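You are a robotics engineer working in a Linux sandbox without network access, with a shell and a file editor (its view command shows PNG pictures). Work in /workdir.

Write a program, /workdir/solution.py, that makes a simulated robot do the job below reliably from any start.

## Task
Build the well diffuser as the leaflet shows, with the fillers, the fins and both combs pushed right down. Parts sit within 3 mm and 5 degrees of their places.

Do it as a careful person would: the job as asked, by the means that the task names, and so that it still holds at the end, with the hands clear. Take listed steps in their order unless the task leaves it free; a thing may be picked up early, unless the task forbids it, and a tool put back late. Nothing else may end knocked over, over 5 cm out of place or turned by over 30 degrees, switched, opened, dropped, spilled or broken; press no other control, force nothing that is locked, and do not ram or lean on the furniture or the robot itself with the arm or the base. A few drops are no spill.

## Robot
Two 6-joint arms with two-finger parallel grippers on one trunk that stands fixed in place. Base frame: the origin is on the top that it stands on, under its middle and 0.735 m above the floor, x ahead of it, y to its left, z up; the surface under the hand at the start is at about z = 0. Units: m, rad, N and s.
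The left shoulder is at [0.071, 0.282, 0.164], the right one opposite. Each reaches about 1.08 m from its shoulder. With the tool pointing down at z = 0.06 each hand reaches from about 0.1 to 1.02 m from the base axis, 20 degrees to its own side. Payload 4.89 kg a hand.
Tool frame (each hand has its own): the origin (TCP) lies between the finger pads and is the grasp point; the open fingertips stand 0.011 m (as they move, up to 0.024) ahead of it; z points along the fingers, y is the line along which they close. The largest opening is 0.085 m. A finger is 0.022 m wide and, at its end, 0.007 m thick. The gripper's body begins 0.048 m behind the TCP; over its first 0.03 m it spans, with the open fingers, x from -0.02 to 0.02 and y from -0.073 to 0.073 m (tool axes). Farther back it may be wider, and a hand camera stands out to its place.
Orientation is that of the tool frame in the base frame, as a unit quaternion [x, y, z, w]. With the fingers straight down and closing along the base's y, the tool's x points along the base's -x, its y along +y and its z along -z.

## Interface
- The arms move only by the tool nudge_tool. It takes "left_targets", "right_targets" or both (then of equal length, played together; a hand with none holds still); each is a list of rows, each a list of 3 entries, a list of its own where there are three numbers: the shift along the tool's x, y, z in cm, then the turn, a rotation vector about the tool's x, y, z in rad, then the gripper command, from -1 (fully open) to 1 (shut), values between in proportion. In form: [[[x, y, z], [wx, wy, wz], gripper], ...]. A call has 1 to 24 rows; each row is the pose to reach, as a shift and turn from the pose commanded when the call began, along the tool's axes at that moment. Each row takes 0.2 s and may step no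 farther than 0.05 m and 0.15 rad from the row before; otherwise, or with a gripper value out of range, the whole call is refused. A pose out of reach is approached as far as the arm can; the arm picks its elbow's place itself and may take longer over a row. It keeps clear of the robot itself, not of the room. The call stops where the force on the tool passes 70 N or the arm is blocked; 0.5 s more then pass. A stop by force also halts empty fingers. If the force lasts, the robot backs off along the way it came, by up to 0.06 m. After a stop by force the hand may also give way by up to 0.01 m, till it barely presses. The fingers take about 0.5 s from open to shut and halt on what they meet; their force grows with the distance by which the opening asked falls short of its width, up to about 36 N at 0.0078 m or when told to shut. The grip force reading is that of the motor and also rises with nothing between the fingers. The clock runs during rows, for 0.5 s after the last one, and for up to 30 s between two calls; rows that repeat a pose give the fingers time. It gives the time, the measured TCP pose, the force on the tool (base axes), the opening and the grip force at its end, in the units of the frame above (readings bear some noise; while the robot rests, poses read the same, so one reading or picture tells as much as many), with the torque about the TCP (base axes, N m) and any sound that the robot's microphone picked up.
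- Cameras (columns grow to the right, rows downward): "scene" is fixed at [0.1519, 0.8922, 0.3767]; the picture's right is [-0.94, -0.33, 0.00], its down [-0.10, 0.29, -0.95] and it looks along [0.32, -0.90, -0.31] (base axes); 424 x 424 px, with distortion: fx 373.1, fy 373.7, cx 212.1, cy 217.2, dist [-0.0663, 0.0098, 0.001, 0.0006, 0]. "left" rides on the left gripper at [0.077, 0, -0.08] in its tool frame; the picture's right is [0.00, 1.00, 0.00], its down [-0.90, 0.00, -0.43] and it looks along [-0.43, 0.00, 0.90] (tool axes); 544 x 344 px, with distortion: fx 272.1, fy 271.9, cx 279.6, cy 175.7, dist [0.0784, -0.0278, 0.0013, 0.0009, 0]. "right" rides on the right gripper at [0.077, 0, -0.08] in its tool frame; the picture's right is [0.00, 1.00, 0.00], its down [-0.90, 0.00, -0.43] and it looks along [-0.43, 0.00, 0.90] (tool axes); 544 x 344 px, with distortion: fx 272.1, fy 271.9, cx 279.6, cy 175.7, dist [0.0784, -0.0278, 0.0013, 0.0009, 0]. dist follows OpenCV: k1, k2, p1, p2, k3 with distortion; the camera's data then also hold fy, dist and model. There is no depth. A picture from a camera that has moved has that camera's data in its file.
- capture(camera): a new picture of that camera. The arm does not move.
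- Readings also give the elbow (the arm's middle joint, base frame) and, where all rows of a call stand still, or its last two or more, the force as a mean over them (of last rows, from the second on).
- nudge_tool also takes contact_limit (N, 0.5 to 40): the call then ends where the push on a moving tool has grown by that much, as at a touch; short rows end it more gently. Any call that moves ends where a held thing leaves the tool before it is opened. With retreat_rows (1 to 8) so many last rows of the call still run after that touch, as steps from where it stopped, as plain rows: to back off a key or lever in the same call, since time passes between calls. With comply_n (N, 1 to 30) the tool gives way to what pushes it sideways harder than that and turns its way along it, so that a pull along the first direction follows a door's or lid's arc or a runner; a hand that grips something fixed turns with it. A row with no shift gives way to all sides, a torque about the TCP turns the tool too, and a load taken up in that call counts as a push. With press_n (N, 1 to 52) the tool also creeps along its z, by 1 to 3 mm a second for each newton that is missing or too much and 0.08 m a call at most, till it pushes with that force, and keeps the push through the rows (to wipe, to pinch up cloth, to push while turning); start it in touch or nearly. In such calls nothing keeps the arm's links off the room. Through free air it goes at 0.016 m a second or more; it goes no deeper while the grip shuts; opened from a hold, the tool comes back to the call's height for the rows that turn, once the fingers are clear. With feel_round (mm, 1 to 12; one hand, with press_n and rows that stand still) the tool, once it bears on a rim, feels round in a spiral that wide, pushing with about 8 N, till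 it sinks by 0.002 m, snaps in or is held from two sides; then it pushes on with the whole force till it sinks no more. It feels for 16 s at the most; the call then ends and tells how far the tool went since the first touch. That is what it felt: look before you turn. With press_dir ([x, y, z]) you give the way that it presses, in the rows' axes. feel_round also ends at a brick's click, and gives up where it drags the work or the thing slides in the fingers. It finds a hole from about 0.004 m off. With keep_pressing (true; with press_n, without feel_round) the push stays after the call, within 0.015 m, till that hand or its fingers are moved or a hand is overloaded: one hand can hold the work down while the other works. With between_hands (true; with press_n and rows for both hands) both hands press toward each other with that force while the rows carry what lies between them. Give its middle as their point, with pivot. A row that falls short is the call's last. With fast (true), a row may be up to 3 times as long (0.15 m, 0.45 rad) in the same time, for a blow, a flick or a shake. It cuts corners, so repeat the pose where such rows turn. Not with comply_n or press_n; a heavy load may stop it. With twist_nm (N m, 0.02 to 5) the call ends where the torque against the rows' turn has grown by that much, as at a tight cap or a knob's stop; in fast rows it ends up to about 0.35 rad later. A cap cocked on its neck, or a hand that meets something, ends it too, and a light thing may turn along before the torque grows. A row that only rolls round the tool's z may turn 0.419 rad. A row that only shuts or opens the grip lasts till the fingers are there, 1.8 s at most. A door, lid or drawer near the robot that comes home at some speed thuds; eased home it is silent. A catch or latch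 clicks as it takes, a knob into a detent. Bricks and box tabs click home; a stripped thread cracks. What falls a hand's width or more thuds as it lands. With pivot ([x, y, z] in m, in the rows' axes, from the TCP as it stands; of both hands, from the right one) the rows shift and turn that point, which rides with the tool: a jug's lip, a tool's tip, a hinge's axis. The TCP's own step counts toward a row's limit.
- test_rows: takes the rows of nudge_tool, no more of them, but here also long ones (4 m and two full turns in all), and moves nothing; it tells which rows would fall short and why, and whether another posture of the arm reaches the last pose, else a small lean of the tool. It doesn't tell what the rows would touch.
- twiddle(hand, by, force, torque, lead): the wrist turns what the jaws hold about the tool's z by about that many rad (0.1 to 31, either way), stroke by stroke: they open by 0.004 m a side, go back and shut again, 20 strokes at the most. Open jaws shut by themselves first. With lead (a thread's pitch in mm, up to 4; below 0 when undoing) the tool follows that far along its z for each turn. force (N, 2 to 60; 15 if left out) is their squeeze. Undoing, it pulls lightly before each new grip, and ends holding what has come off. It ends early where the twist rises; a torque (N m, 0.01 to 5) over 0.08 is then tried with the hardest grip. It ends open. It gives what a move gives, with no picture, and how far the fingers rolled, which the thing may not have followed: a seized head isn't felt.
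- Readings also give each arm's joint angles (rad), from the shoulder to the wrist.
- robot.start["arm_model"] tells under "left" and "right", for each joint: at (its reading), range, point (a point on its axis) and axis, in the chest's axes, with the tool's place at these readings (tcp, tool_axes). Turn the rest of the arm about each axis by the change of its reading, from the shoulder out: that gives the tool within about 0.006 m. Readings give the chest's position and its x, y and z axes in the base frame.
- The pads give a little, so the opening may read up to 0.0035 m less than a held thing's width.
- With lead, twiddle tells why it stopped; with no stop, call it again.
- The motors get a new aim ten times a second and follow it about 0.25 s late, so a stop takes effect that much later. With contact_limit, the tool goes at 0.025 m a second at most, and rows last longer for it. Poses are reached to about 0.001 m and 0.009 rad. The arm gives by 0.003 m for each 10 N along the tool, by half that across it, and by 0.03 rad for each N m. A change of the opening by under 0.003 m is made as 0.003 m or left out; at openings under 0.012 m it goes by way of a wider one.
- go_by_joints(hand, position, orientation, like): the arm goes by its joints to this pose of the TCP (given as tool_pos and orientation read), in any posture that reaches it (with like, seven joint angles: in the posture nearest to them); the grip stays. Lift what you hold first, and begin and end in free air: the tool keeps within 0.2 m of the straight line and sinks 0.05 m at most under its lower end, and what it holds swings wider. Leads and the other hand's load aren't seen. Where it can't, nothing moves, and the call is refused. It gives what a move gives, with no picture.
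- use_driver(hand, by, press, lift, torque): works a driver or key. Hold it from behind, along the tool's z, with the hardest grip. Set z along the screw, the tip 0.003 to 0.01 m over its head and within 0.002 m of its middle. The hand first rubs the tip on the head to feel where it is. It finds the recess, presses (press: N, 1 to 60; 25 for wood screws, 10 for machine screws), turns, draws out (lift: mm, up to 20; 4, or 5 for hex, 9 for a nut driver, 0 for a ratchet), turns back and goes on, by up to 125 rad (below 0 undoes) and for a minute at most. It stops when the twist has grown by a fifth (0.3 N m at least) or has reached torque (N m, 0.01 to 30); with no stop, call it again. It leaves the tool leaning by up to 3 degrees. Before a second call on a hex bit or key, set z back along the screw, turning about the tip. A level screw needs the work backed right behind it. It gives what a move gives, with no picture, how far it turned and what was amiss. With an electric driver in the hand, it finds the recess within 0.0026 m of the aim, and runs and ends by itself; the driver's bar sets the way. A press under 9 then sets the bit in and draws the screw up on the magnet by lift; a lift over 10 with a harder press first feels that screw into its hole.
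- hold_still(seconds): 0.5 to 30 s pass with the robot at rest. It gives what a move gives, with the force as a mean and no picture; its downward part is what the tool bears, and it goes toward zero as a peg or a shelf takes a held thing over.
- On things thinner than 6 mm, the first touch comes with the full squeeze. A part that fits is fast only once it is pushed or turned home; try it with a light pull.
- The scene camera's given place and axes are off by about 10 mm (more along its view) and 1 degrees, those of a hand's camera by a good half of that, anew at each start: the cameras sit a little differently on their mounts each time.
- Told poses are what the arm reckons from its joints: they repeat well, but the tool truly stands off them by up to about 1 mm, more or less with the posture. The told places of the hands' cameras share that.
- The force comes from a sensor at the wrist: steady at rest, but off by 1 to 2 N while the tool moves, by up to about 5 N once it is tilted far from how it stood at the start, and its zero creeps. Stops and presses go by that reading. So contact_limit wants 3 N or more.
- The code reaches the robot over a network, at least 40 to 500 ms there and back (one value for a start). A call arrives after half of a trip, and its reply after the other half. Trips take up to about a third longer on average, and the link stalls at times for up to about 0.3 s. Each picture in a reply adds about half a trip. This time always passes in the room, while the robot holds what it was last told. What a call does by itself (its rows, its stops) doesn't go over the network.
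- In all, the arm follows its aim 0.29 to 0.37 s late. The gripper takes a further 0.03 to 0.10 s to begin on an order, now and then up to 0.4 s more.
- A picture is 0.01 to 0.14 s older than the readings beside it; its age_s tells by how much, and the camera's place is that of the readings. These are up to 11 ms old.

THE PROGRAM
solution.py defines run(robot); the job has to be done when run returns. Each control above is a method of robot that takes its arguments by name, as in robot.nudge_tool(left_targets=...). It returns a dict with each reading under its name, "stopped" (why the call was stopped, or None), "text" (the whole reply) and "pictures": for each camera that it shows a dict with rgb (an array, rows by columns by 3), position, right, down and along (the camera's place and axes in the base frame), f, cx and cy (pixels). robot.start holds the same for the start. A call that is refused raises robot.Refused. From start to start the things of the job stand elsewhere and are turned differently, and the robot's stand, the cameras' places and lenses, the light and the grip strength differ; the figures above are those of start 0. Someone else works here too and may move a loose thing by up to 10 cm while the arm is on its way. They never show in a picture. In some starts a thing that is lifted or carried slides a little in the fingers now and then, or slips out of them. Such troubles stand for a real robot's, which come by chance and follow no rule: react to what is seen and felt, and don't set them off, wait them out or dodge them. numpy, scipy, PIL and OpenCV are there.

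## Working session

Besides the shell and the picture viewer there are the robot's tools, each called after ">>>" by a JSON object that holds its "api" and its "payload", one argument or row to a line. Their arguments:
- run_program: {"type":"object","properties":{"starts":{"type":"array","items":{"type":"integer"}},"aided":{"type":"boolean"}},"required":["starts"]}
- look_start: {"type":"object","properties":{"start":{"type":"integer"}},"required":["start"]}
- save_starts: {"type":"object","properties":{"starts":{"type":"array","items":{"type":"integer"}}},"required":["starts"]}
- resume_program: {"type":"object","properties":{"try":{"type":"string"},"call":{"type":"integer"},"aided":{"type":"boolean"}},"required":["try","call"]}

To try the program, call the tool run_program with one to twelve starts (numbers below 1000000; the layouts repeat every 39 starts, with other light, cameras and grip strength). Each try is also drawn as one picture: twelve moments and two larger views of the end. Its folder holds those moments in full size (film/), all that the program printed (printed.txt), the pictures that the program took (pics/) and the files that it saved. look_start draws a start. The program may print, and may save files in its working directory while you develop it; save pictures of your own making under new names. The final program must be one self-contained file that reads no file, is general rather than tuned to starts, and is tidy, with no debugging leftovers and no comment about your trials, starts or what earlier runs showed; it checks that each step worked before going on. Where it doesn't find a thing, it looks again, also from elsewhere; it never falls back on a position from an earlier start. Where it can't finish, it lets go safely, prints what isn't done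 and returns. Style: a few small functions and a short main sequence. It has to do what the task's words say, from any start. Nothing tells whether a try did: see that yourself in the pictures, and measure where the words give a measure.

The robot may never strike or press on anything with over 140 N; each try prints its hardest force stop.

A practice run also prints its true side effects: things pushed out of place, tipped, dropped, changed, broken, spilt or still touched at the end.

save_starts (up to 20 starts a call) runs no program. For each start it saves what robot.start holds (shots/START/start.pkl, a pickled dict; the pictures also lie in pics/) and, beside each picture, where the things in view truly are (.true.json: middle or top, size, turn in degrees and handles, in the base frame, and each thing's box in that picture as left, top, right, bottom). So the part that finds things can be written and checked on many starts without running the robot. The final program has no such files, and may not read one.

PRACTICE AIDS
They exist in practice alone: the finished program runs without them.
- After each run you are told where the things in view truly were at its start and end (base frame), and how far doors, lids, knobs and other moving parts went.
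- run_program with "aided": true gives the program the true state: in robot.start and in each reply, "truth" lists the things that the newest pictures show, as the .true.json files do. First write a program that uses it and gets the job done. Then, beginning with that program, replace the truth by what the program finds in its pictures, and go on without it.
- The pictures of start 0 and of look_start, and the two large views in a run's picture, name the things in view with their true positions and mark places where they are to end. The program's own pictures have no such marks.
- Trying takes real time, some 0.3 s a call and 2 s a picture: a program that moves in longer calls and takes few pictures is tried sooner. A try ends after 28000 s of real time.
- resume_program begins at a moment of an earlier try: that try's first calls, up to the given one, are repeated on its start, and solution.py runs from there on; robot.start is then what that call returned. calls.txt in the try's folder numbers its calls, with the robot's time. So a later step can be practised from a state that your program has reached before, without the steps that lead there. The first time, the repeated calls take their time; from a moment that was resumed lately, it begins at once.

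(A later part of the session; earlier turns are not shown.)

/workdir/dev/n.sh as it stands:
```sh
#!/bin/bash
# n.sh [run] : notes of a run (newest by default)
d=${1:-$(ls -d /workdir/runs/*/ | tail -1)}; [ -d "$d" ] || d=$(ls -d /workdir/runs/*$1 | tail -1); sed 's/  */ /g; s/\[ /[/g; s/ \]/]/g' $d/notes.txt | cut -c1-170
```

```bash
cd /workdir/dev; ./n.sh 035_start23 | awk -F'[][]' '$2>=525' | cut -c1-200 | head -80; cat ../src/f_job.py
```

```text
[525] seated -0.222 [0.224 0.353]
[525] ends 0.894
[532] == comb right at [0.291 -0.334 0.04] grip 0 [0. -0. 0.042] -1.22e-16
[540] part comb 0.546 0.733 [0.2 0.1 1.1] [-0.1 -4.5] 7.72
[540] ends 0.492
[545] pinch True [-0.478 -0.09 -0.611] [1.1 -1.2 0.8]
[546] gripped 0.0061
[551] board 0.795 outline 4 [0.049 -0.72] 4.22
[551] true in hand [-6.8 -0.3 1.1] tilt 15
[555] push 11.3 -> [1.5 -1.2 3.] [0.1 -0.4 0.1]
[555] rested [-0.917 0.056 -0.536] [-0.7 7.9 -0.5] [1.5 -1.2 3.]
[556] board 0.773 outline 150 [-0.04 0.615] -0.339
[556] true in hand [0.819 0.205 -0.003] tilt 0
[562] lowered True off [0.3 0.3 1.] [4.4 -1.3 2.1]
[564] push 7.2 -> [4.4 -2.1 3.8] [0. 0. 0.]
[564] pushed False off [0.397 0.282 -0.058] [4.4 -2.1 3.8]
[567] leans [1, 1, 1, 1, 1, 1, 1, 1]
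[567] board 0.732 outline 1 [-1.4 -0.5] 0.191
[572] seated -1.29 [0.731 0.185]
[572] ends 0.4
[577] seated -0.00122 [0.371 0.273]
[577] ends 0.0702
[606] board 0.867 outline 2 [-0.274 0.799] -4.57
[606] stray? 0.355 -0.0142 0 [0.292 -0.318 0.042] [-0.131 -0.127 0.983]
[606] stray? 0.815 0.103 0.2 [0.278 0.069 0.05] [-0.001 0.002 1.]
[606] stray? 0.323 0.161 0.224 [0.263 0.076 0.05] [0.096 0.909 -0.407]
[606] stray? 0.334 0.182 0.144 [0.263 0.066 0.05] [-0.064 0.669 0.741]
[606] stray? 0.318 0.148 0.248 [0.264 0.077 0.047] [0.092 0.936 -0.339]
[606] stray? 0.422 0.199 0.272 [0.29 0.093 0.051] [-0.074 0.974 0.214]
[606] cuts [0.4, 0.4]
[606] stray 0.467 [0.278 0.069 0.05] [-0.001 0.002 1.]
[606] true stray off [0.025 0.153 0.018] tilt 0 mine 0 [0.018, 0.082]
[631] board 0.881 outline 2 [-0.116 -0.251] -0.161
[631] stray? 0.386 -0.0115 0 [0.291 -0.323 0.041] [-0.108 -0.101 0.989]
[631] stray? 0.813 0.102 0.2 [0.278 0.069 0.05] [-0.001 0.002 1.]
[631] stray? 0.348 0.204 0.24 [0.29 0.089 0.055] [-0.164 0.964 -0.208]
[631] stray? 0.376 0.197 0.264 [0.263 0.07 0.052] [-0.014 0.773 -0.634]
[631] stray? 0.34 0.209 0.232 [0.291 0.089 0.056] [-0.167 0.951 -0.259]
[631] stray? 0.337 0.192 0.232 [0.26 0.077 0.055] [0.146 -0.896 0.42]
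[631] cuts [0.4, 0.4]
[631] stray 0.465 [0.278 0.069 0.05] [-0.001 0.002 1.]
[631] true stray off [0.008 0.182 -0.3] tilt 0 mine 0 [0.018, 0.082]
[656] board 0.894 outline 3 [0.274 -0.092] -0.621
[656] stray? 0.414 -0.0133 0 [0.297 -0.32 0.041] [-0.001 -0.021 1.]
[656] stray? 0.797 0.105 0.2 [0.278 0.069 0.05] [-0. 0.001 1.]
[656] stray? 0.388 0.201 0.272 [0.289 0.093 0.052] [-0.08 0.98 0.182]
[656] stray? 0.39 0.196 0.28 [0.29 0.092 0.051] [-0.077 0.972 0.222]
[656] stray? 0.387 0.193 0.272 [0.29 0.093 0.052] [-0.069 0.982 0.176]
[656] stray? 0.359 0.203 0.24 [0.29 0.09 0.053] [-0.146 0.977 -0.153]
[656] cuts [0.4, 0.4]
[656] stray 0.449 [0.278 0.069 0.05] [-0. 0.001 1.]
[656] true stray off [-0.017 0.209 0.028] tilt 0 mine 0 [0.018, 0.082]


# ---------------------------------------------------------------- taking a part

LOOK_BACK = 0.09
FLIP = flat(0, 0, 0, np.pi)


def gripped_width(part, grip):
    return np.abs(grip[:3, 1]) @ part.size


def quarter_turns(grip):
    """From which side a grip comes: 0 from a part's top, 1 or -1 from a side, 2 or -2 from its foot."""
    return round(np.arctan2(grip[1, 2], -grip[2, 2]) / (np.pi / 2))


def grip_pose(part, quarters, end, offset, lean, depth):
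    """A tool pose in the part's frame, with the fingertips some depth along its faces."""
    width, height = part.size[1:][::-1] if quarters % 2 else part.size[1:]
    tips = hand_down((offset, 0, height / 2 - min(depth, height - 0.0025) + 0.011 * abs(np.sin(lean))), 0, lean)
    return pose(turn=(quarters * np.pi / 2, 0, 0)) @ end @ tips @ shift(z=-fingertip(width))


def grips(bench, part, home, leans):
    """Grips that leave the hand room at both ends of the carry, the plainest first; each either way round."""
    def roomy(grip):
        width = gripped_width(part, grip)
        return ((part.place @ grip)[2, 2] < -0.64 and bench.hand_room(part.place @ grip, width, part) > 0.001
                and (quarter_turns(grip) or bench.hand_room(bench.board @ home @ grip, width, part) > 0.001))

    usual = {"fin": (-0.016, 0.014, -0.046), "comb": (-0.068, 0, 0.068)}.get(part.kind, (0, 0.03, -0.03))
    for_handing_over = (-0.034, 0.034) + (0, -0.38 * part.size[0]) * part.thin
    for quarters in (0, 1, -1, 2):
        for lean in leans:
            for offset in for_handing_over if quarters else usual:
                depths = min(0.02, part.size[2] - 0.008), 0.0135, 0.0105
                found = [next(filter(roomy, (grip_pose(part, quarters, end, offset, lean, depth) for depth in depths)), None)
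                         for end in (np.eye(4), FLIP)]
                yield [grip for grip in found if grip is not None]


def hover_over(bench, part, target):
    """The part's pose just above everything on the board."""
    clear = max(box.height for box in bench.assembly() + dowels(bench.board))
    return raised(target, clear + 0.11 * part.size[0] - (target[2, 3] - part.size[2] / 2))


def twist(arm, T):
    return abs(wrap(yaw_of(T) - arm.heading(T)))


def way_round(bench, arm, held, home):
    """The part's home, turned so that the arm can put it there as it holds it, or None."""
    grip = inv(held.place)
    for side in sorted((home, home @ FLIP), key=lambda side: twist(arm, bench.board @ side @ grip)):
        goal = bench.board @ side @ grip
        first = bench.board @ resting_place(bench, held, side) @ grip if held.thin else goal
        beyond = [raised(first, LOOK_BACK), first, *round_about(goal, raised(goal, LOOK_BACK))]
        if bench.load_free(arm, beyond, held) and bench.way_to(arm, hover_over(bench, held, bench.board @ side) @ grip, beyond=beyond):
            return side
    return None


def reachable(bench, arm, part, some_grips, slack=0.01):
    """Those grips at which the arm can take and lift the part, the least twisted first."""
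    for grip in sorted(some_grips, key=lambda grip: twist(arm, part.place @ grip)):
        goal, arm.opening = part.place @ grip, gripped_width(part, grip) + slack
        if (bench.load_free(arm, [goal, lifted(goal, TRAVEL_HEIGHT)], part.moved(inv(goal)))
                and bench.way_to(arm, backed_off(goal, LOOK_BACK), beyond=round_about(goal, raised(goal, 0.07)), without=part)):
            yield grip


def plans(bench, part, home):
    """Arms and grips that can bring a part home: upright if that can be done, else leaning."""
    arms = sorted(bench.arms, key=lambda arm: max(np.linalg.norm(arm.base - T[:2, 3]) for T in (part.place, bench.board))
                  + np.linalg.norm(arm.base - part.place[:2, 3]))
    for arm, leans in [(arms[0], (0, 0.25, 0.5)), (arms[1], (0, 0.25)), (arms[0], (0.75, -0.25)), (arms[1], (0.5, -0.25))]:
        if np.linalg.norm(arm.base - part.place[:2, 3]) < 1 and bench.calibrate(arm):
            bench.take_over(arm, part)
            for either_way in grips(bench, part, home, leans):
                for grip in reachable(bench, arm, part, either_way):
                    if quarter_turns(grip) or way_round(bench, arm, Part(part.kind, inv(grip)), home) is not None:
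                        yield arm, grip


def squared(held):
    """A part's pose in the hand once the fingers have centred it."""
    axis = held.place[:3, np.abs(held.place[1, :3]).argmax()]
    place = pose(turn=np.cross(axis * np.sign(axis[1]), (0, 1, 0))) @ held.place
    place[1, 3] = 0
    return Part(held.kind, place)


def pinch(arm, part, grip):
    """Close in on a part and grip it; gives its pose in the hand, or None with the hand drawn back."""
    goal, width = part.place @ grip, gripped_width(part, grip)
    edgewise = width > 0.06  # then the fingers feel for what the plate lies on
    if (arm.settle(backed_off(goal, 0.03))
            and not arm.move(backed_off(goal, -0.009 * edgewise), pace=0.002 if edgewise else 0.004, contact_limit=5 if edgewise else 7)):
        arm.move(backed_off(arm.aim, max(fingertip(width) - fingertip(arm.opening) - 0.0005, 0.0005)))
    there = (inv(goal) @ arm.tool)[2, 3] > -0.0045
    note("  pinch", there, (inv(goal) @ arm.tool)[:3, 3] * 1e3, arm.force)  #D
    if there and arm.grip(width):
        return squared(part.moved(inv(arm.tool)))
    arm.fingers(width + 0.01)
    arm.move(backed_off(arm.aim, LOOK_BACK), pace=0.015)
    return None


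def take(bench, arm, part, grip):
    """Look at the part from above, grip it and lift it; gives its pose in the hand, or None."""
    bench.take_over(arm, part)
    arm.opening = gripped_width(part, grip) + 0.01
    if not bench.travel(arm, backed_off(part.place @ grip, LOOK_BACK)):
        return None
    if part is not bench.stray and not bench.sight_part(arm, part):
        return None
    held = pinch(arm, part, grip)
    if held:
        bench.remove(part)
        arm.move(raised(arm.aim, 0.025), pace=0.012)
    return held


def hold_out(bench, arm, held, quarters):
    """Hold a part between the arms, so that the other hand can come from that side of it."""
    def frame(mine, other):
        return np.column_stack([mine, other, np.cross(mine, other)])

    sides = [(0, -np.sin(k * np.pi / 2), np.cos(k * np.pi / 2)) for k in (quarter_turns(inv(held.place)), quarters)]
    turn = frame(*np.array([(0, arm.out, 1), (0, -arm.out, 1)]) / np.sqrt(2)) @ frame(*sides).T
    for x, yaw in ((0.34, 0.25), (0.34, -0.25), (0.4, 0)):
        place = flat(x, 0, 0.25, yaw) @ pose(turn=Rotation.from_matrix(turn).as_rotvec())
        if bench.travel(arm, place @ inv(held.place), load=held):
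            return held.moved(arm.tool)
    raise Stuck(f"the {held.kind} cannot be turned the right way up")


def hand_over(bench, giver, held, home):
    """Pass a part to the other hand, which takes it a quarter turn nearer to its top."""
    taker, given = bench.other(giver), inv(held.place)
    quarters = quarter_turns(given) - np.sign(quarter_turns(given))
    bench.take_over(giver)
    part = hold_out(bench, giver, held, quarters)
    tips = apply(given, (0, 0, 0.015))[0]
    for either_way in grips(bench, part, home, (0,)):
        clear = [grip for grip in either_way if quarter_turns(grip) == quarters and abs(grip[0, 3] - tips) > 0.044]
        for grip in reachable(bench, taker, part, clear, 0.024):
            if not bench.travel(taker, backed_off(part.place @ grip, LOOK_BACK)):
                continue
            hand = [box.moved(giver.tool) for box in hand_boxes(giver.width)]
            if not quarters and not part.thin and right_way_up([taker.look()], part, hand) is not part:
                return giver, Part(held.kind, held.place @ UPSIDE_DOWN)
            taken = pinch(taker, part, grip)
            giver.move(giver.aim)
            if taken:
                giver.fingers(gripped_width(part, given) + 0.01)
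                giver.move(backed_off(giver.aim, LOOK_BACK), pace=0.015)
                bench.take_over(taker)
                return taker, taken
    raise Stuck(f"the {held.kind} cannot be handed over")


def turned_up(bench, arm, held, home):
    """Pass a part from hand to hand until one holds it by its top."""
    for _ in range(4):
        if quarter_turns(inv(held.place)) == 0:
            return arm, held
        arm, held = hand_over(bench, arm, held, home)
    raise Stuck(f"the top of a {held.kind} cannot be told")


# ---------------------------------------------------------------- putting it in

def carry(bench, arm, held, spot):
    """Bring a part over a spot on the board; gives the picture that shows it is there."""
    for _ in range(4):
        board = bench.board
        hover = hover_over(bench, held, board @ spot) @ inv(held.place) @ shift(-0.008 * (not held.thin))
        if np.linalg.norm((arm.tool - hover)[:2, 3]) < 0.05 and np.linalg.norm(turn_of(inv(arm.tool) @ hover)) < 0.1:
            arm.move(raised(arm.aim, hover[2, 3] - arm.aim[2, 3]), hover, pace=0.01)
        elif not bench.travel(arm, hover, load=held):
            raise Stuck(f"the {held.kind} cannot be carried to the board")
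        view = arm.look()
        seen = bench.sight_board(view, [held.moved(view.tool)])
        if not seen:
            arm.move(raised(hover, 0.16))
            seen = bench.sight_board(arm.look(), [held.moved(arm.tool)])
            arm.move(hover)
        if seen and apart(held, board @ spot, bench.board @ spot) < 0.003:
            truth(arm, held)  #D
            return view
    raise Stuck("the board does not stay in sight")


def filler_beside(bench, side):
    """Which way from a fin's place its neighbouring filler lies, and the height of that filler's top."""
    filler = min((part for part in bench.fitted if not part.thin), key=lambda part: abs(part.place[0, 3] - side[0, 3]))
    return np.sign(apply(inv(side), filler.place[:3, 3])[1]), filler.height


def resting_place(bench, held, side):
    """A flat spot near a thin part's place: a filler's top for a fin, the board's margin for a comb."""
    if held.kind == "fin":
        way, top = filler_beside(bench, side)
        return side @ shift(0, 0.01 * way, top - GROOVE_FLOOR)
    return side @ shift(y=-0.0195 * np.sign(inv(side)[1, 3]))


def gauge(bench, arm, held, side):
    """Carry a part to the board and learn how it sits in the hand by now.

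    A thin part is first pressed on a flat spot, which sets it straight and tells how low it hangs."""
    if not held.thin:
        return fit_held(carry(bench, arm, held, side), held)
    spot = resting_place(bench, held, side)
    carry(bench, arm, held, spot)
    goal = bench.board @ spot @ inv(held.place)
    arm.move(raised(goal, arm.aim[2, 3] - goal[2, 3]), raised(goal, -0.003), pace=0.004, contact_limit=6)
    arm.push(12)
    note("  rested", (arm.tool - goal)[:3, 3] * 1e3, turn_of(inv(goal) @ arm.tool) * 1e3, arm.force)  #D
    if abs((arm.tool - goal)[2, 3]) > 0.012:
        return None
    view = arm.look()
    held = squared(Part(held.kind, inv(view.tool) @ bench.board @ spot))
    bench.sight_board(view, [held.moved(view.tool)])
    truth(arm, held)  #D
    return held


def feed_fin(bench, arm, held, side):
    """Lower a fin past its filler, one corner first; slide that corner to the groove's end and level the fin."""
    def at(along, aside, height, tilt=0.04):
        corner = shift(held.size[0] / 2, 0, -held.size[2] / 2)
        return bench.board @ side @ shift(along, aside, height - GROOVE_FLOOR) @ corner @ pose(turn=(0, tilt, 0)) @ inv(held.place @ corner)

    way, top = filler_beside(bench, side)
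    away = -0.002 * way
    sway = [at(-0.003, 0.0012 * (-1) ** k, BOARD_TOP - 0.001 * k) for k in range(4)]
    arm.settle(at(-0.003, away, top + 0.004), [raised(arm.aim, 0.006)])
    return (arm.move(at(-0.003, away, top - 0.009), at(-0.003, 0, top - 0.009), at(-0.003, 0, 0.019), pace=0.003, contact_limit=10)
            and arm.move(*sway, at(-0.003, 0, 0.015), pace=0.0009, contact_limit=12)
            and arm.move(at(0.0015, 0, 0.015), at(0.0015, 0, 0.015, 0), at(0.001, 0, 0.012, 0), pace=0.0012, contact_limit=12))


def insert(bench, arm, held, side):
    """Lower a held part into its place and push it home; gives how far it stays too high."""
    goal = bench.board @ side @ inv(held.place)
    if held.kind == "fin":
        fed = feed_fin(bench, arm, held, side)
        note("  fed", fed, "left %.1f" % ((arm.tool - goal)[2, 3] * 1e3))  #D
        if not fed:
            return np.inf
    elif held.kind == "comb":
        arm.settle(raised(goal, 0.069), [raised(arm.aim, 0.072)])
    else:
        arm.settle(raised(goal, 0.019))
    arm.move(goal, pace=0.002, contact_limit=7)
    note("  lowered", arm.stopped is not None, "off", (arm.tool - goal)[:3, 3] * 1e3, arm.force)  #D
    if (arm.tool - goal)[2, 3] > 0.004 and held.kind != "fin":
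        arm.push(10, feel_round=4)
        note("  felt", arm.stopped, "off", (arm.tool - goal)[:3, 3] * 1e3, arm.force)  #D
    if (arm.tool - goal)[2, 3] < 0.004:
        arm.push(11)
        note("  pushed", arm.stopped, "off", (arm.tool - goal)[:3, 3] * 1e3, arm.force)  #D
    return (arm.tool - goal)[2, 3]


def put(bench, arm, held, home):
    """Carry a part to its place, push it home and let go; whether it then sits there."""
    side = way_round(bench, arm, held, home)
    for along in () if side is None else (0, 0, 0.005, -0.005):
        gauged = gauge(bench, arm, held, side)
        held = gauged or held
        left = insert(bench, arm, held, side @ shift(along)) if gauged else np.inf
        if left < (0.0025 if held.thin else 0.008):
            arm.fingers(held.size[1] + 0.01)
            arm.move(raised(arm.aim, LOOK_BACK), pace=0.015)
            if arm.aim[2, 2] > -0.93:
                bench.travel(arm, hand_down(arm.aim[:3, 3], yaw_of(arm.aim)), 0)
            sure = left < 0.0025 and held.kind != "comb"
            return bench.sits(arm, held.kind, side) and (sure or press_down(bench, arm, held.kind, side))
    raise Stuck(f"a {held.kind} does not go in")


def press_down(bench, arm, kind, side):
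    """Press with the fingertips on a filler's middle or on both ends of a comb; whether it is right down."""
    arm.opening, heights = 0, []
    for x in (-3 * PITCH, 3 * PITCH) if kind == "comb" else (0,):
        tip = apply(bench.board @ side, (x, 0, KINDS[kind][0][2] / 2))
        goal = hand_down(tip + (0, 0, fingertip(0)), yaw_of(arm.aim))
        if bench.travel(arm, raised(goal, 0.015), 0.13):
            arm.move(goal, pace=0.003, contact_limit=8)
            arm.push(15)
            heights.append((arm.tool - goal)[2, 3])
            arm.move(raised(arm.aim, 0.02))
    note("pressed down", np.array(heights) * 1e3)  #D
    return all(height < 0.0025 for height in heights)


def next_part(bench, kind):
    """A fallen part, else the loose one of this kind that stands at the near end of its row."""
    if not (bench.stray or any(part.kind == kind for part in bench.loose) or bench.search(kind)):
        raise Stuck(f"no {kind} was found")
    parts = [bench.stray] if bench.stray else [part for part in bench.loose if part.kind == kind]
    return min((parts[0], parts[-1]), key=lambda part: np.linalg.norm((part.place - bench.board)[:2, 3]))


def at_home(part, place):
    """Whether a part that was found after a mishap sits in its place after all."""
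    off = inv(place) @ part.place
    return np.all(np.abs(off[:3, 3]) < (0.002, 0.0035, 0.0012)) and min(abs(off[0, 0]), off[2, 2]) > 0.9965


def install(bench, kind, home):
    """Bring a part of this kind to its place, starting anew after a mishap."""
    misses = 0
    for _ in range(10):
        part = next_part(bench, kind)
        if at_home(part, bench.board @ home):
            bench.remove(part)
            return
        choices = list(islice(plans(bench, part, home), misses + 1))
        if not choices:
            raise Stuck(f"the {kind} is out of reach")
        arm, grip = choices[-1]
        note("==", kind, arm.side, "at", part.place[:3, 3], "grip", quarter_turns(grip), grip[:3, 3], grip[0, 2])  #D
        try:
            held = take(bench, arm, part, grip)
            misses = 0 if held else misses + 1
            if held:
                arm, held = turned_up(bench, arm, held, home)
                if put(bench, arm, held, home):
                    return
            elif part is not bench.stray and misses < 3 and bench.search(kind, part.place[:3, 3]):
                continue
        except Dropped as dropped:
            arm = dropped.args[0]
            note("DROPPED", kind, arm.tool[:3, 3])  #D
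            arm.move(raised(arm.aim, 0.05))
        bench.remove(part)
        bench.find_stray(kind, (part.place if misses else arm.tool)[:3, 3], [part.place, bench.board @ home])
    raise Stuck(f"a {kind} could not be put in")


def withdraw(bench, arm):
    """Lower what a hand still holds until it rests, let go, and take the hand away."""
    with suppress(Dropped):
        if arm.holding:
            arm.move(raised(arm.aim, -arm.aim[2, 3]), pace=0.005, contact_limit=5)
            arm.fingers(arm.width + 0.01)
            arm.move(raised(arm.aim, LOOK_BACK), pace=0.015)
    with suppress(Stuck):
        bench.park(arm)


def run(robot):
    bench = Bench(robot)
    try:
        bench.survey()
        for kind, home in LEAFLET:
            install(bench, kind, home)
            bench.fitted.append(Part(kind, home))
    except Stuck as why:
        print(f"Not finished: {why}. Still to go in:", ", ".join(kind for kind, _ in LEAFLET[len(bench.fitted):]))
    for arm in bench.arms:
        withdraw(bench, arm)
```

```bash
cd /workdir; cat src/e_bench.py src/c_ustrays.py
```

```text
# ---------------------------------------------------------------- the bench

SURVEY = [(0.3, 0.25), (0.28, -0.2), (0.4, -0.35), (0.25, -0.7), (0.4, 0.05), (0.12, -0.12), (0.3, 0.6)]
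ROUND_TRIP = [(0, 0.35, 0.42, 0), (0.6, 0.3, 0.3, -0.08), (1.4, 0.3, 0.24, 0), (0, -0.1, 0.24, 0.06),  # yaw, pitch, distance, aside
              (-1.3, 0.3, 0.24, 0), (-0.6, 0, 0.26, 0), (-1.5, -0.25, 0.28, 0), (1.5, -0.25, 0.28, 0)]
MAST = (0.0, 0.0)


class Bench:
    """What is known of the things on the bench, and the two arms that work there."""

    def __init__(self, robot):
        self.arms = [Arm(robot, "left"), Arm(robot, "right")]
        self.board = None
        self.fitted = []  # in the board's frame
        self.loose = []
        self.stray = None  # a part that has fallen
        self.stands = {}

    def assembly(self):
        return [] if self.board is None else [box.moved(self.board) for box in (BOARD, *self.fitted)]

    def solids(self, without=None):
        return [box for box in (*self.assembly(), *self.loose, *self.stands.values(), self.stray) if box and box is not without]

    def remove(self, part):
        self.loose, self.stray = [other for other in self.loose if other is not part], None

    def other(self, arm):
        return self.arms[arm is self.arms[0]]

    def nearest_first(self, at):
        return sorted(self.arms, key=lambda arm: np.linalg.norm(arm.base - at[:2]))

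    # ------------------------------------------------------------ room to move

    def shoulder_free(self, arm, headings, without=None):
        """Whether the shoulder's housing misses the tall parts while the arm turns through these headings."""
        swept = np.array([(*arm.shoulder(h), 0.077) for h in (arm.heading(arm.aim), *np.linspace(min(headings), max(headings), 50))])
        gaps = [box.distance(swept) for box in self.solids(without) if box.height > 0.077]
        return all(gap.min() > min(0.028, gap[0] - 0.002) for gap in gaps)

    def load_free(self, arm, way, load):
        """Whether a held part misses the robot's own columns along a way."""
        other = self.other(arm)
        for A, B in zip(way, way[1:]):
            for T in (between(A, B, s) for s in (0, 0.33, 0.67, 1)):
                box = load.moved(T)
                columns = MAST, arm.base, other.base, arm.shoulder(arm.heading(T)), other.shoulder(other.heading(other.tool))
                if np.any(box.distance([(*spot, box.place[2, 3]) for spot in columns]) < (0.05, 0.08, 0.08, 0.075, 0.075)):
                    return False
        return True

    def hand_room(self, T, width, without=None):
        """The least gap between the hand and the bench top or any known thing."""
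        hand = [box.moved(T) for box in hand_boxes(width)]
        gaps = [box.corners()[:, 2].min() for box in hand]
        for thing in self.solids(without) + dowels(self.board):
            if thing.distance(T[:3, 3]) < 0.2:
                points = thing.edges(thing.place[:3, 3] + (0, 0, 1))[:, :3]
                gaps += [min(box.distance(points).min(), thing.distance(box.corners()).min()) for box in hand]
        return min(gaps)

    def clearing(self, way, load):
        """The height of the hand at which a held part just clears the things along a way."""
        spots = np.vstack([np.linspace(A[:3, 3], B[:3, 3], 4) for A, B in zip(way, way[1:])]) * (1, 1, 0)
        reach = np.linalg.norm(load.corners(), axis=1).max()
        top = max([box.height for box in self.solids() if box.distance(spots).min() < reach + 0.04], default=0)
        hang = max(T[2, 3] - load.moved(T).corners()[:, 2].min() for T in way)
        return top + hang + 0.02 + 0.12 * load.size[0]

    def way_to(self, arm, goal, height=TRAVEL_HEIGHT, load=None, beyond=(), without=None):
        """A way that the arm can take to a pose and on through some more, or None."""
        def route(height, by_hub):
            hub = arm.facing(-0.3 * arm.out, 0.4, height + 0.05)
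            return arm.route(hub, height) + arm.route(goal, height, hub) if by_hub else arm.route(goal, height)

        if any(past_wall(T) for T in (goal, *beyond)):
            return None
        for by_hub in (False, True):
            way = route(height, by_hub)
            if load is not None:
                way = route(self.clearing(way, load), by_hub)
            whole = [*way, *beyond]
            if not self.shoulder_free(arm, [arm.heading(T) for T in whole], without):
                return None
            if max(map(past_wall, way)) > past_wall(arm.aim) + 0.01:
                continue
            if (load is None or self.load_free(arm, whole, load)) and arm.reaches(whole):
                return way
        return None

    def travel(self, arm, goal, height=TRAVEL_HEIGHT, load=None):
        way = self.way_to(arm, goal, height, load)
        return way is not None and arm.move(*way)

    def park(self, arm, turn=1.3):
        """Swing an arm up and outwards, as far as its shoulder has room."""
        if arm.parked == turn:
            return
        now = arm.heading(arm.tool)
        if self.board is None:
            heading = arm.out * max(arm.out * now, 0)
        else:
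            headings = arm.out * np.arange(turn, -0.5, -0.1)
            heading = next((h for h in headings if self.shoulder_free(arm, [now, h - 0.05, h + 0.05])), now)
        if not any(self.travel(arm, arm.facing(heading, 0.46, HIGH), height) for height in (0.3, TRAVEL_HEIGHT, HIGH)):
            raise Stuck(f"the {arm.side} arm cannot make room")
        arm.parked = turn

    def take_over(self, arm, part=None):
        """Park the other arm, and farther round if a part stands at its foot."""
        other = self.other(arm)
        self.park(other, 2.4 if part and part.distance((*other.base, part.place[2, 3])) < 0.22 else 1.3)

    # ------------------------------------------------------------ finding things

    def overviews(self, first=None):
        """Pictures from high up, over one spot after another."""
        for x, y in ([] if first is None else [first[:2]]) + SURVEY:
            spot = min(x, 0.41 - 0.12 * abs(y)), y
            for arm in self.nearest_first(np.array(spot)):
                self.take_over(arm)
                arm.opening = 0.016
                if any(self.travel(arm, aimed((*spot, 0), 0.54, yaw, 0.35), 0.32) for yaw in (0, -1.0 * arm.out)):
                    yield arm, arm.look()
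                    break

    def views_round(self, arm, at):
        """Pictures of a spot from several sides."""
        arm.opening = 0.016
        towards = np.arctan2(*(at[:2] - arm.base)[::-1])
        for yaw, pitch, distance, aside in ROUND_TRIP:
            if self.travel(arm, aimed(apply(flat(*at, towards), (0, aside, 0)), distance, towards + yaw, pitch), 0.16):
                yield arm.look()

    def side_views(self, arm):
        """Pictures from either side of where the hand is, to which it comes back each time."""
        above = arm.aim
        for way in (1, -1):
            if self.travel(arm, above @ shift(y=0.08 * way), 0):
                view = arm.look()
                if not self.travel(arm, above, 0):
                    return
                yield view

    def spot_board(self, view):
        """Take the empty board's rough pose from a picture that shows enough of it."""
        mask = ndimage.grey_closing(evidence(view, "beech"), 9)
        for near, _ in blobs(view, mask > 0.7, BOARD_TOP, 0.1):
            score, place = locate(view, mask, [BOARD], near, 0.12, HALF_TURN, 0.004, 0.012)
            note("board outline", score)  #D
            if score > 0.5 and fit_board(view, place, [], [], (0.01, 0.01, 0.02, 1e-6, 1e-6, 0.1), (5, 4, 3, 2))[0] > 0.5:
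                self.board = place
                return True
        return False

    def spot_parts(self, view, kind):
        """Add the parts of a kind that a picture shows to the loose ones."""
        known = [box for box in self.solids() if getattr(box, "kind", None) != kind and box is not self.stands.get(kind)]
        count = self.missing(kind) if kind in ROWS else 1
        for score, place in sorted(sightings(view, kind, count, known), key=lambda sighting: -sighting[0]):
            parts = [part.moved(place) for part in standing(kind, count)]
            if score < 0.45 or not self.missing(kind) or any(box.distance(parts[0].place[:3, 3]) < 0.01 for box in self.loose):
                continue
            share = 1
            if kind not in ROWS:
                parts[0].place, share, _ = fit_pose([view], parts[0].outline, parts[0].place, LEVEL, known, (3, 2, 2))
            note("sighting", kind, score, share, place[:2, 3])  #D
            if share > 0.65:
                self.loose += parts
                if kind in ROWS and count == ROWS[kind][0]:
                    self.stands[kind] = Box(ROWS[kind][2], place @ shift(z=ROWS[kind][2][2] / 2))

    def missing(self, kind):
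        return sum(want == kind for want, _ in LEAFLET) - sum(part.kind == kind for part in (*self.fitted, *self.loose))

    def survey(self):
        """Find the board, learn from it how the cameras sit, and find the parts."""
        seen = []
        for arm, view in self.overviews():
            seen.append((arm, view))
            if self.board is None and not self.spot_board(view):
                continue
            while seen:
                arm, view = seen.pop()
                self.calibrate(arm)
                view.mount = arm.mount
                for kind in ("fin", "comb", "low filler", "middling filler", "high filler"):
                    if self.missing(kind):
                        self.spot_parts(view, kind)
            if not any(self.missing(kind) for kind in KINDS):
                break
        if self.board is None:
            raise Stuck("the board was not found")
        if "fin" in self.stands:
            self.search("fin", self.stands["fin"].place[:3, 3])

    def search(self, kind, first=None):
        """Look anew for the loose parts of a kind; False, with nothing changed, if none is seen standing."""
        before = self.loose
        for _, view in self.overviews(first):
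            self.loose = [part for part in before if part.kind != kind]
            self.spot_parts(view, kind)
            if any(part.kind == kind for part in self.loose):
                return True
            self.loose = before
        return False

    def find_stray(self, kind, near, likely):
        """Look from all round for a part that has fallen near some spot."""
        for _ in range(3):
            views = []
            for arm in self.nearest_first(near):
                if len(views) < 5 and np.linalg.norm(arm.base - near[:2]) < 0.85 and self.calibrate(arm):
                    self.take_over(arm)
                    views += self.views_round(arm, np.array([*near[:2], 0.03]))
            if len(views) < 2:
                break
            if np.linalg.norm(self.board[:2, 3] - near[:2]) < 0.25:
                self.sight_board(views[0])
            part, score = locate_stray(views, kind, self.solids(), near, likely)
            note("stray", score, part.place[:3, 3], part.place[2, :3]); true_stray(part)  #D
            if score > 0.6 and np.linalg.norm(part.place[:2, 3] - near[:2]) < 0.1:
                self.stray = part
                return
            near = part.place[:3, 3]
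        raise Stuck(f"a fallen {kind} was not found")

    def calibrate(self, arm):
        """Look at the board from several sides to learn how this hand's camera sits."""
        if arm.calibrated or np.linalg.norm(self.board[:2, 3] - arm.base) > 0.85:
            return arm.calibrated
        self.take_over(arm)
        views = []
        for view in self.views_round(arm, apply(self.board, (0, 0, BOARD_TOP))):
            if views or self.fitted or self.spot_board(view):
                board, share, _ = calibrate(views + [view], self.board, self.fitted)
                note("calibrating", arm.side, len(views), share, board[:2, 3], yaw_of(board), (inv(CAMERA_MOUNT) @ view.mount)[:3, 3] * 1e3)  #D
                views = views + [view] if share > 0.85 else []
                if views:
                    self.board, arm.mount = board, view.mount
            if len(views) == 5:
                break
        arm.calibrated = len(views) >= 4
        return arm.calibrated

    def sight_board(self, view, hidden=()):
        """Measure the board anew, which may have been moved; False if the picture does not show it well."""
        mask, outline = evidence(view, "any", hidden), self.board
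        for reach, turn in ((0.11, 0.5), (0.05, 0.2), (0.02, 0.08)):
            yaws = yaw_of(outline) + np.linspace(-turn, turn, 11)
            _, outline = locate(view, mask, [BOARD, *self.fitted], outline[:2, 3], reach, yaws, 0.0025, 0.012)
        share, board = fit_board(view, self.board, self.fitted, hidden, LEVEL, (4, 2, 2))
        if apart(BOARD, outline, board) > 0.012:
            share, board = max((share, board), fit_board(view, outline, self.fitted, hidden, LEVEL, (8, 4, 2, 2)), key=lambda fit: fit[0])
        note("board", share, "outline %.0f" % (apart(BOARD, outline, board) * 1e3), (inv(self.board) @ board)[:2, 3] * 1e3, yaw_of(inv(self.board) @ board) * 1e3)  #D
        if share > (0.55 if apart(BOARD, outline, board) < 0.012 else 0.75):
            self.board = board
            return True
        return False

    def sight_part(self, arm, part):
        """Measure anew a standing part under the hand; False if it is not about where it was."""
        above = arm.look()
        for beside in self.side_views(arm) if part.thin else [None]:
            place = fit_standing(above, beside, part, self.assembly(), self.solids(part))
            if place is not None:
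                part.place = place
                return True
        return False

    def sits(self, arm, kind, side):
        """Whether a part under the hand is seen in its place."""
        above = arm.look()
        leans(above)  #D
        self.sight_board(above, [Part(kind, self.board @ side)])
        part = Part(kind, self.board @ side)
        if part.thin:
            return any(seated(above, beside, part, self.assembly()) for beside in self.side_views(arm))
        top = [[(x, y, part.size[2] / 2) for x in np.linspace(-0.036, 0.036, 40)] for y in (-0.004, 0.004)]
        found = sample(evidence(above, part.wood), above.project(apply(part.place, top)), 0.5)
        note("check", np.sum(found > 0.5), np.sum(found < 0.5))  #D
        return np.sum(found > 0.5) > 1.5 * np.sum(found < 0.5) + 8


# ---------------------------------------------------------------- a part that has fallen

UPSIDE_DOWN = pose(turn=(np.pi, 0, 0))


def unexplained(view, wood, known):
    """Per pixel, how much its colour speaks for or against a stray part of this wood."""
    own = view.wood(wood)
    gain = np.where(own, 1, -1).astype(np.float32)
    for box in known:
        area = ndimage.binary_dilation(view.covered([box]), iterations=2)
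        gain[area & ~own] = np.maximum(gain[area & ~own], -0.3)
        if own[area].sum() > 0.45 * area.sum():
            gain[area & own] = 0.1
    gain[view.covered(view.fingers)] = 0
    return cv2.GaussianBlur(gain, (0, 0), 1.5)


def cover(views, gains, size, turns, spots):
    """For many poses of a block, how well its faces cover the unexplained wood in all pictures."""
    steps = [(np.arange(n) + 0.5) / n - 0.5 for n in np.ceil(size / np.maximum(size / 8, 0.01)).astype(int)]
    total = 0
    for axis in range(3):
        face = np.stack(np.meshgrid(*steps[:axis], [0.5], *steps[axis + 1:]), -1).reshape(-1, 3) * size @ turns.transpose(0, 2, 1)
        for view, gain in zip(views, gains):
            facing = np.sum(turns[:, :, axis] * (view.eye - spots), 1) / np.linalg.norm(view.eye - spots, axis=1) ** 3 * view.eye[2] ** 2
            points = spots[:, None] + np.sign(facing)[:, None, None] * face
            total += sample(gain, view.project(points)).mean(1) * np.abs(facing) * size.min() / size[axis]
    return total / len(views)


def best_cover(views, gains, size, near, reach, chance):
    """Breed poses of a block about some spot towards the one that covers best."""
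    n = 1500
    rolls = np.where(chance.random(n) < 0.6, chance.integers(2, size=n) * np.pi / 2, chance.uniform(0, np.pi, n))
    turns = Rotation.from_euler("ZX", np.column_stack([chance.uniform(0, np.pi, n), rolls])).as_matrix()
    spots = chance.uniform((-reach, -reach, -0.1), (reach, reach, 0.1), (n, 3)) + (*near[:2], 0)
    for stride in np.geomspace(0.02, 0.0015, 14):
        spots[:, 2] = np.maximum(spots[:, 2], np.abs(turns[:, 2]) @ size / 2)
        scores = cover(views, gains, size, turns, spots) - 0.5 * np.linalg.norm(spots[:, :2] - near[:2], axis=1)
        parents = np.repeat(np.argsort(-scores)[:40], 12)
        noise = stride * chance.normal(size=(2, len(parents), 3)) * chance.random((2, len(parents), 1))
        noise[:, 0] = 0
        spots, turns = spots[parents] + noise[0], Rotation.from_rotvec(25 * noise[1]).as_matrix() @ turns[parents]
    return pose(spots[0], Rotation.from_matrix(turns[0]).as_rotvec())


def cut_contrast(views, part, hidden):
    """How clearly a part's notches or holes show where they should; a middling value if no picture can tell."""
    points = part.cuts()
    contrasts = []
    for view in views:
        eye = apply(inv(part.place), view.eye)
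        if (abs(eye[1]) if part.thin else -eye[2]) > 0.5 * np.linalg.norm(eye):
            light = np.log(view.light + 0.002)
            light[view.covered([*view.fingers, *hidden])] = np.nan
            left, cut, right = sample(light, view.project(apply(part.place, [points + (x, 0, 0) for x in (-0.008, 0, 0.008)])), np.nan)
            contrasts += [*np.minimum(np.linalg.norm(cut - left, axis=1), np.linalg.norm(cut - right, axis=1))]
    contrasts = np.array(contrasts)[np.isfinite(contrasts)]
    return np.median(contrasts) if len(contrasts) else 0.4


def right_way_up(views, part, hidden=()):
    ways = [part, Part(part.kind, part.place @ UPSIDE_DOWN)]
    note("  cuts", [round(float(cut_contrast(views, way, hidden)), 2) for way in ways])  #D
    return max(ways, key=lambda way: cut_contrast(views, way, hidden))


def laid_flat(part):
    """A part that lies about flat on the bench top, set quite flat."""
    axis = np.abs(part.place[2, :3]).argmax()
    if np.abs(part.corners()[:, 2] - part.size[axis] / 2).max() > part.size[axis] / 2 + 0.004:
        return part
    up = part.place[:3, axis] * np.sign(part.place[2, axis])
    place = pose(turn=np.cross(up, (0, 0, 1))) @ part.place
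    place[:3, 3] = *part.place[:2, 3], part.size[axis] / 2
    return Part(part.kind, place)


def locate_stray(views, kind, known, near, likely):
    """A part in any pose near a spot or at some likely ones, and how sure that is."""
    def fit(guess):
        place, share, _ = fit_pose(views, part.outline, guess, [0.005] * 3 + [0.1] * 3, cores, (6, 4, 2, 2))
        covering = cover(views, gains, part.size, place[None, :3, :3], place[None, :3, 3])[0]
        clash = sum(np.mean(box.distance(apply(place, LATTICE * part.size * 0.8)) == 0) for box in known if isinstance(box, Part))
        note("  stray?", share, covering, clash, place[:3, 3], place[2, :3])  #D
        return share + 0.5 * min(covering, 0.6) - 2 * clash, place

    part, chance = Part(kind, np.eye(4)), np.random.default_rng(len(views))
    gains = [unexplained(view, part.wood, known) for view in views]
    cores = [Box(box.size - 0.003, box.place) for box in known]
    guesses = [*likely, *(best_cover(views, gains, part.size, near, reach, chance) for reach in (0.06, 0.1, 0.15, 0.25))]
    best = max(map(fit, guesses), key=lambda found: found[0])
    if not part.thin:
        best = max(best, *(fit(best[1] @ pose(turn=(k * np.pi / 4, 0, 0))) for k in (1, 2, 3)), key=lambda found: found[0])
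    return right_way_up(views, laid_flat(Part(kind, best[1]))), best[0]
```

```bash
cd /workdir; cat src/a_base.py src/b_vision.py
```

```text
from contextlib import suppress
from itertools import islice

import cv2
import numpy as np
from scipy import ndimage
from scipy.optimize import least_squares
from scipy.spatial.transform import Rotation

FULL_OPENING = 0.085
CAMERA_TILT = np.radians(25.5)


def pose(at=(0, 0, 0), turn=(0, 0, 0)):
    """A 4 x 4 pose from a place and a rotation vector."""
    T = np.eye(4)
    T[:3, :3] = Rotation.from_rotvec(turn).as_matrix()
    T[:3, 3] = at
    return T


def flat(x, y, z, yaw):
    return pose((x, y, z), (0, 0, yaw))


def shift(x=0.0, y=0.0, z=0.0):
    return pose((x, y, z))


def inv(T):
    return np.linalg.inv(T)


def apply(T, points):
    return np.asarray(points) @ T[:3, :3].T + T[:3, 3]


def turn_of(T):
    return Rotation.from_matrix(T[:3, :3]).as_rotvec()


def yaw_of(T):
    """Heading of a pose, read from its y axis so that it ignores pitch."""
    return np.arctan2(-T[0, 1], T[1, 1])


def wrap(angle):
    return (angle + np.pi) % (2 * np.pi) - np.pi


def hand_down(at, yaw=0.0, pitch=0.0, roll=0.0):
    """The tool pointing down; at yaw 0 it closes along y with its camera on the -x side."""
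    T = pose(at)
    T[:3, :3] = Rotation.from_euler("ZYX", [yaw, np.pi + pitch, -roll]).as_matrix()
    return T


def between(A, B, s):
    T = A @ pose(turn=s * turn_of(inv(A) @ B))
    T[:3, 3] = (1 - s) * A[:3, 3] + s * B[:3, 3]
    return T


CAMERA_MOUNT = pose((0.077, 0, -0.08), (0, -CAMERA_TILT, 0)) @ pose(turn=(0, 0, np.pi / 2))


# ---------------------------------------------------------------- shapes

CORNERS = np.array([[x, y, z] for x in (-0.5, 0.5) for y in (-0.5, 0.5) for z in (-0.5, 0.5)])


class Box:
    """A block of some size whose middle has some pose."""

    def __init__(self, size, place):
        self.size, self.place = np.array(size, float), place

    def moved(self, T):
        return Box(self.size, T @ self.place)

    def corners(self):
        return apply(self.place, CORNERS * self.size)

    @property
    def height(self):
        return self.corners()[:, 2].max()

    def hides(self, eye, points):
        """Which of the points it covers from the eye."""
        back = inv(self.place)
        eye = apply(back, eye)
        rays = apply(back, points) - eye + 1e-12
        ends = (-self.size / 2 - eye) / rays, (self.size / 2 - eye) / rays
        enter, leave = np.minimum(*ends).max(1), np.maximum(*ends).min(1)
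        return (enter < leave) & (enter < 1) & (leave > 0)

    def distance(self, points):
        outside = np.abs(apply(inv(self.place), points)) - self.size / 2
        return np.linalg.norm(np.maximum(outside, 0), axis=-1)

    def edges(self, eye):
        """Its edges that face the eye."""
        eye = apply(inv(self.place), eye)
        found = []
        for axis in range(3):
            for side in CORNERS[CORNERS[:, axis] < 0] * 2:
                if any(side[k] * eye[k] > self.size[k] / 2 for k in range(3) if k != axis):
                    start = side * self.size / 2
                    found.append(edge(*apply(self.place, [start, start + np.eye(3)[axis] * self.size])))
        return np.vstack(found)


def apart(box, A, B):
    """How far a box's corners lie apart between two poses."""
    return np.linalg.norm(apply(A, CORNERS * box.size) - apply(B, CORNERS * box.size), axis=1).max()


def edge(start, end, brighter=(0, 0, 0), spacing=0.004):
    """Samples of a straight edge: rows of point, direction and, if known, its brighter side."""
    start, end = np.array(start), np.array(end)
    length = np.linalg.norm(end - start)
    n = max(int(length / spacing), 2)
    inset = min(0.002 / length, 0.4)
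    points = start + np.linspace(inset, 1 - inset, n)[:, None] * (end - start)
    return np.hstack([points, np.tile((end - start) / length, (n, 1)), np.tile(brighter, (n, 1))])


def finger_boxes(opening):
    boxes = []
    for side in (-1, 1):
        boxes.append(Box((0.024, 0.016, 0.075), shift(0, side * (opening / 2 + 0.0075), -0.0125)))
        boxes.append(Box((0.036, 0.024, 0.07), shift(0, side * (opening / 2 + 0.014), -0.047)))
        boxes.append(Box((0.04, 0.04, 0.05), shift(0, side * 0.045, -0.06)))
    return boxes


# ---------------------------------------------------------------- pictures

class View:
    """A picture from a hand's camera, in linear light and balanced on the bench top."""

    def __init__(self, picture, mount, opening):
        told = np.eye(4)
        told[:3] = np.column_stack([picture[key] for key in ("right", "down", "along", "position")])
        self.tool = told @ inv(CAMERA_MOUNT)
        self.mount = mount
        self.lens = np.array([[picture["f"], 0, picture["cx"]], [0, picture["fy"], picture["cy"]], [0, 0, 1]])
        self.distortion = np.array(picture["dist"], float)
        self.fingers = [box.moved(self.tool) for box in finger_boxes(opening)]
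        light = (picture["rgb"].astype(np.float32) / 255) ** GAMMA + 1e-3
        red, green, blue = cv2.split(np.log(cv2.blur(light, (3, 3))))
        tint = np.dstack([red - green, blue - green, green])
        self.white = bench_tint(tint)
        self.warm, self.cool, self.bright = cv2.split(tint - self.white)
        self.light = cv2.GaussianBlur(light / np.exp(self.white[2] + (*self.white[:1], 0, self.white[1])), (0, 0), 0.6)
        self.light = self.light.astype(np.float32)

    @property
    def camera(self):
        return self.tool @ self.mount

    @property
    def eye(self):
        return self.camera[:3, 3]

    def project(self, points):
        seen = apply(inv(self.camera), points)
        x, y = np.moveaxis(seen[..., :2] / np.maximum(seen[..., 2:], 1e-3), -1, 0)
        k1, k2, p1, p2, k3 = self.distortion
        r = np.minimum(x * x + y * y, 2.0)
        gain = 1 + r * (k1 + r * (k2 + r * k3))
        gain = gain + 2 * p1 * np.clip(y, -2, 2) + 2 * p2 * np.clip(x, -2, 2)
        bent = np.stack([x * gain + p2 * r, y * gain + p1 * r], -1)
        return np.clip(bent * np.diag(self.lens)[:2] + self.lens[:2, 2], -1e4, 1e4)

    def ground(self, pixel, height):
        """Where a pixel's ray meets a level plane."""
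        x, y = cv2.undistortPoints(np.array([[pixel]], float), self.lens, self.distortion)[0, 0]
        ray = self.camera[:3, :3] @ (x, y, 1)
        return self.eye + ray * (height - self.eye[2]) / min(ray[2], -1e-3)

    def inside(self, pixels, margin=2):
        return np.all((pixels > margin) & (pixels < np.array(self.warm.shape[::-1]) - 1 - margin), -1)

    def covered(self, boxes):
        """Mask of the pixels that these boxes take up."""
        mask = np.zeros(self.warm.shape, np.uint8)
        for box in boxes:
            points = apply(box.place, LATTICE * box.size)
            points = points[apply(inv(self.camera), points)[:, 2] > 0.01]
            if len(points) > 2:
                cv2.fillConvexPoly(mask, cv2.convexHull(self.project(points).round().astype(np.int32)), 1)
        return mask > 0

    def wood(self, kind):
        """Mask of the pixels that have the colour of a kind of wood."""
        warm, cool, bright = self.warm, self.cool, self.bright
        rules = {
            "beech": lambda: (warm > 0.3) & (warm < 0.62) & (cool < -0.7 * warm) & (cool > -1.5 * warm) & (bright > -1.5),
            "yellow": lambda: (warm > 0.55) & (warm < 1.15) & (cool < -1.1) & (bright > -3),
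            "red": lambda: (warm > 1.1) & (cool > -0.75 * warm),
            "walnut": lambda: (warm > 0.45) & (warm < 1.15) & (cool < -0.15) & (cool > -1.1 * warm) & (bright < -1.5),
            "ply": lambda: (warm > 0.1) & (warm < 0.55) & (cool < -0.18) & (cool < -1.25 * warm),
            "ply top": lambda: (warm > 0.1) & (warm < 0.36) & (cool < -0.16) & (bright > -1.1),
            "any": lambda: (warm > 0.1) & (cool < -0.16),
        }
        return rules[kind]()


LATTICE = np.stack(np.meshgrid(*[np.linspace(-0.5, 0.5, 5)] * 3), -1).reshape(-1, 3)
GAMMA = 2.2


def bench_tint(tint):
    """The commonest pale, nearly grey colour of a picture."""
    pale = tint[(np.abs(tint[..., 0]) < 0.3) & (np.abs(tint[..., 1] + 0.15) < 0.35) & (tint[..., 2] > -2.2)]
    return np.median(pale, 0) if len(pale) else np.zeros(3, np.float32)


def sample(image, pixels, outside=0.0):
    pixels = pixels.astype(np.float32)
    return cv2.remap(image, pixels[..., 0], pixels[..., 1], cv2.INTER_LINEAR, borderValue=(outside,) * 4)


def locate(view, evidence, boxes, near, reach, yaws, cell, rim=0.008):
    """Slide and turn the outline of upright boxes over a mask; gives the best match and its pose."""
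    corners = [box.corners() for box in boxes]
    top = max(c[:, 2].max() for c in corners)
    eye = view.eye - (*near[:2], 0)
    outlines = []
    for yaw in yaws:
        turned = apply(flat(0, 0, 0, yaw), np.array(corners))
        outlines.append(eye[:2] + (turned - eye)[..., :2] * (top - eye[2]) / (turned[..., 2:] - eye[2]))
    half, slack = int((np.abs(outlines).max() + rim) / cell) + 2, int(reach / cell)
    ticks = np.arange(-half - slack, half + slack + 1) * cell
    grid = np.dstack([*np.meshgrid(near[0] + ticks, near[1] + ticks), np.full((len(ticks),) * 2, top)])
    chart = sample(evidence, view.project(grid), 0.5)
    disc = cv2.getStructuringElement(cv2.MORPH_ELLIPSE, (2 * round(rim / cell) + 1,) * 2)
    best = -1.0, None
    for yaw, outline in zip(yaws, outlines):
        body = np.zeros((2 * half + 1,) * 2, np.uint8)
        for points in outline:
            cv2.fillConvexPoly(body, cv2.convexHull(((points / cell + half) * 16).astype(np.int32)), 1, shift=4)
        ring = cv2.dilate(body, disc) - body
        stencil = (body / body.sum() - 0.8 * ring / ring.sum()).astype(np.float32)
        _, score, _, (column, row) = cv2.minMaxLoc(cv2.matchTemplate(chart, stencil, cv2.TM_CCORR))
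        if score > best[0]:
            best = score, flat(near[0] + (column - slack) * cell, near[1] + (row - slack) * cell, 0, yaw)
    return best


def match_edges(view, samples, place, others, reach):
    """For each visible edge sample, the edge found across it in the picture."""
    points = apply(place, samples[:, :3])
    pixels = view.project(points)
    visible = view.inside(pixels, 3)
    for box in [*view.fingers, *others]:
        visible &= ~box.hides(view.eye, points)
    samples, points, pixels = samples[visible], points[visible], pixels[visible]
    if len(samples) == 0:
        return np.zeros((0, 3)), np.zeros((0, 2)), np.zeros((0, 2)), 0
    along, brighter = (view.project(points + 1e-3 * samples[:, k:k + 3] @ place[:3, :3].T) - pixels for k in (3, 6))
    along /= np.linalg.norm(along, axis=1, keepdims=True) + 1e-9
    across = along[:, ::-1] * (1, -1)
    sign = np.sign(np.sum(across * brighter, 1).round(6))[:, None]
    steps = np.arange(-reach - 1, reach + 1.1, 0.5)
    line = pixels[:, None] + steps[:, None] * across[:, None]
    profile = np.mean([sample(view.light, line + k * along[:, None]) for k in (-1, 0, 1)], 0)
    slope = (profile[:, 2:] - profile[:, :-2])
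    level = profile.mean(1, keepdims=True)
    strength = np.linalg.norm(slope / (level + 0.3 * level.mean(2, keepdims=True)), axis=2)
    contrast = np.linalg.norm(slope / (profile[:, 2:] + profile[:, :-2] + 0.02), axis=2)
    contrast *= slope[..., 1] * sign >= 0
    peaks = (strength[:, 1:-1] >= strength[:, :-2]) & (strength[:, 1:-1] > strength[:, 2:])
    merit = peaks * contrast[:, 1:-1] * np.exp(-0.5 * (steps[2:-2] / reach) ** 2)
    rows, k = np.arange(len(samples)), merit.argmax(1)
    before, at, after = (strength[rows, k + j] for j in range(3))
    offset = steps[k + 2] + 0.25 * (before - after) / np.minimum(before - 2 * at + after, -1e-9)
    found = pixels + offset[:, None] * across
    good = (merit[rows, k] > 0.04) & view.inside(found)
    return samples[good, :3], found[good], across[good], len(samples)


def align(views, edges, others, unpack, spread, reaches):
    """Adjust some parameters until a thing's edges lie on those in the pictures.

    unpack turns the parameters into the thing's pose, spread is how far each may plausibly go.
    Gives the pose, the share of edge samples that fit, and how well each parameter is fixed."""
    spread = np.array(spread)
    x = np.zeros(len(spread))

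    def misfit(x):
        place = unpack(x * spread)
        return np.concatenate([np.sum((view.project(apply(place, points)) - found) * across, 1)
                               for view, (points, found, across, _) in zip(views, matches)] + [0.3 * x])

    for reach in reaches:
        place = unpack(x * spread)
        matches = [match_edges(view, edges(apply(inv(place), view.eye)), place, others(place), reach) for view in views]
        fit = least_squares(misfit, x, loss="cauchy", f_scale=max(reach / 5, 0.4), diff_step=None, max_nfev=15)
        x = fit.x
    share = np.sum(np.abs(fit.fun[:-len(x)]) < 0.8) / max(sum(match[3] for match in matches), 20)
    return unpack(x * spread), share, spread * np.sqrt(np.diag(np.linalg.pinv(fit.jac.T @ fit.jac)))
```

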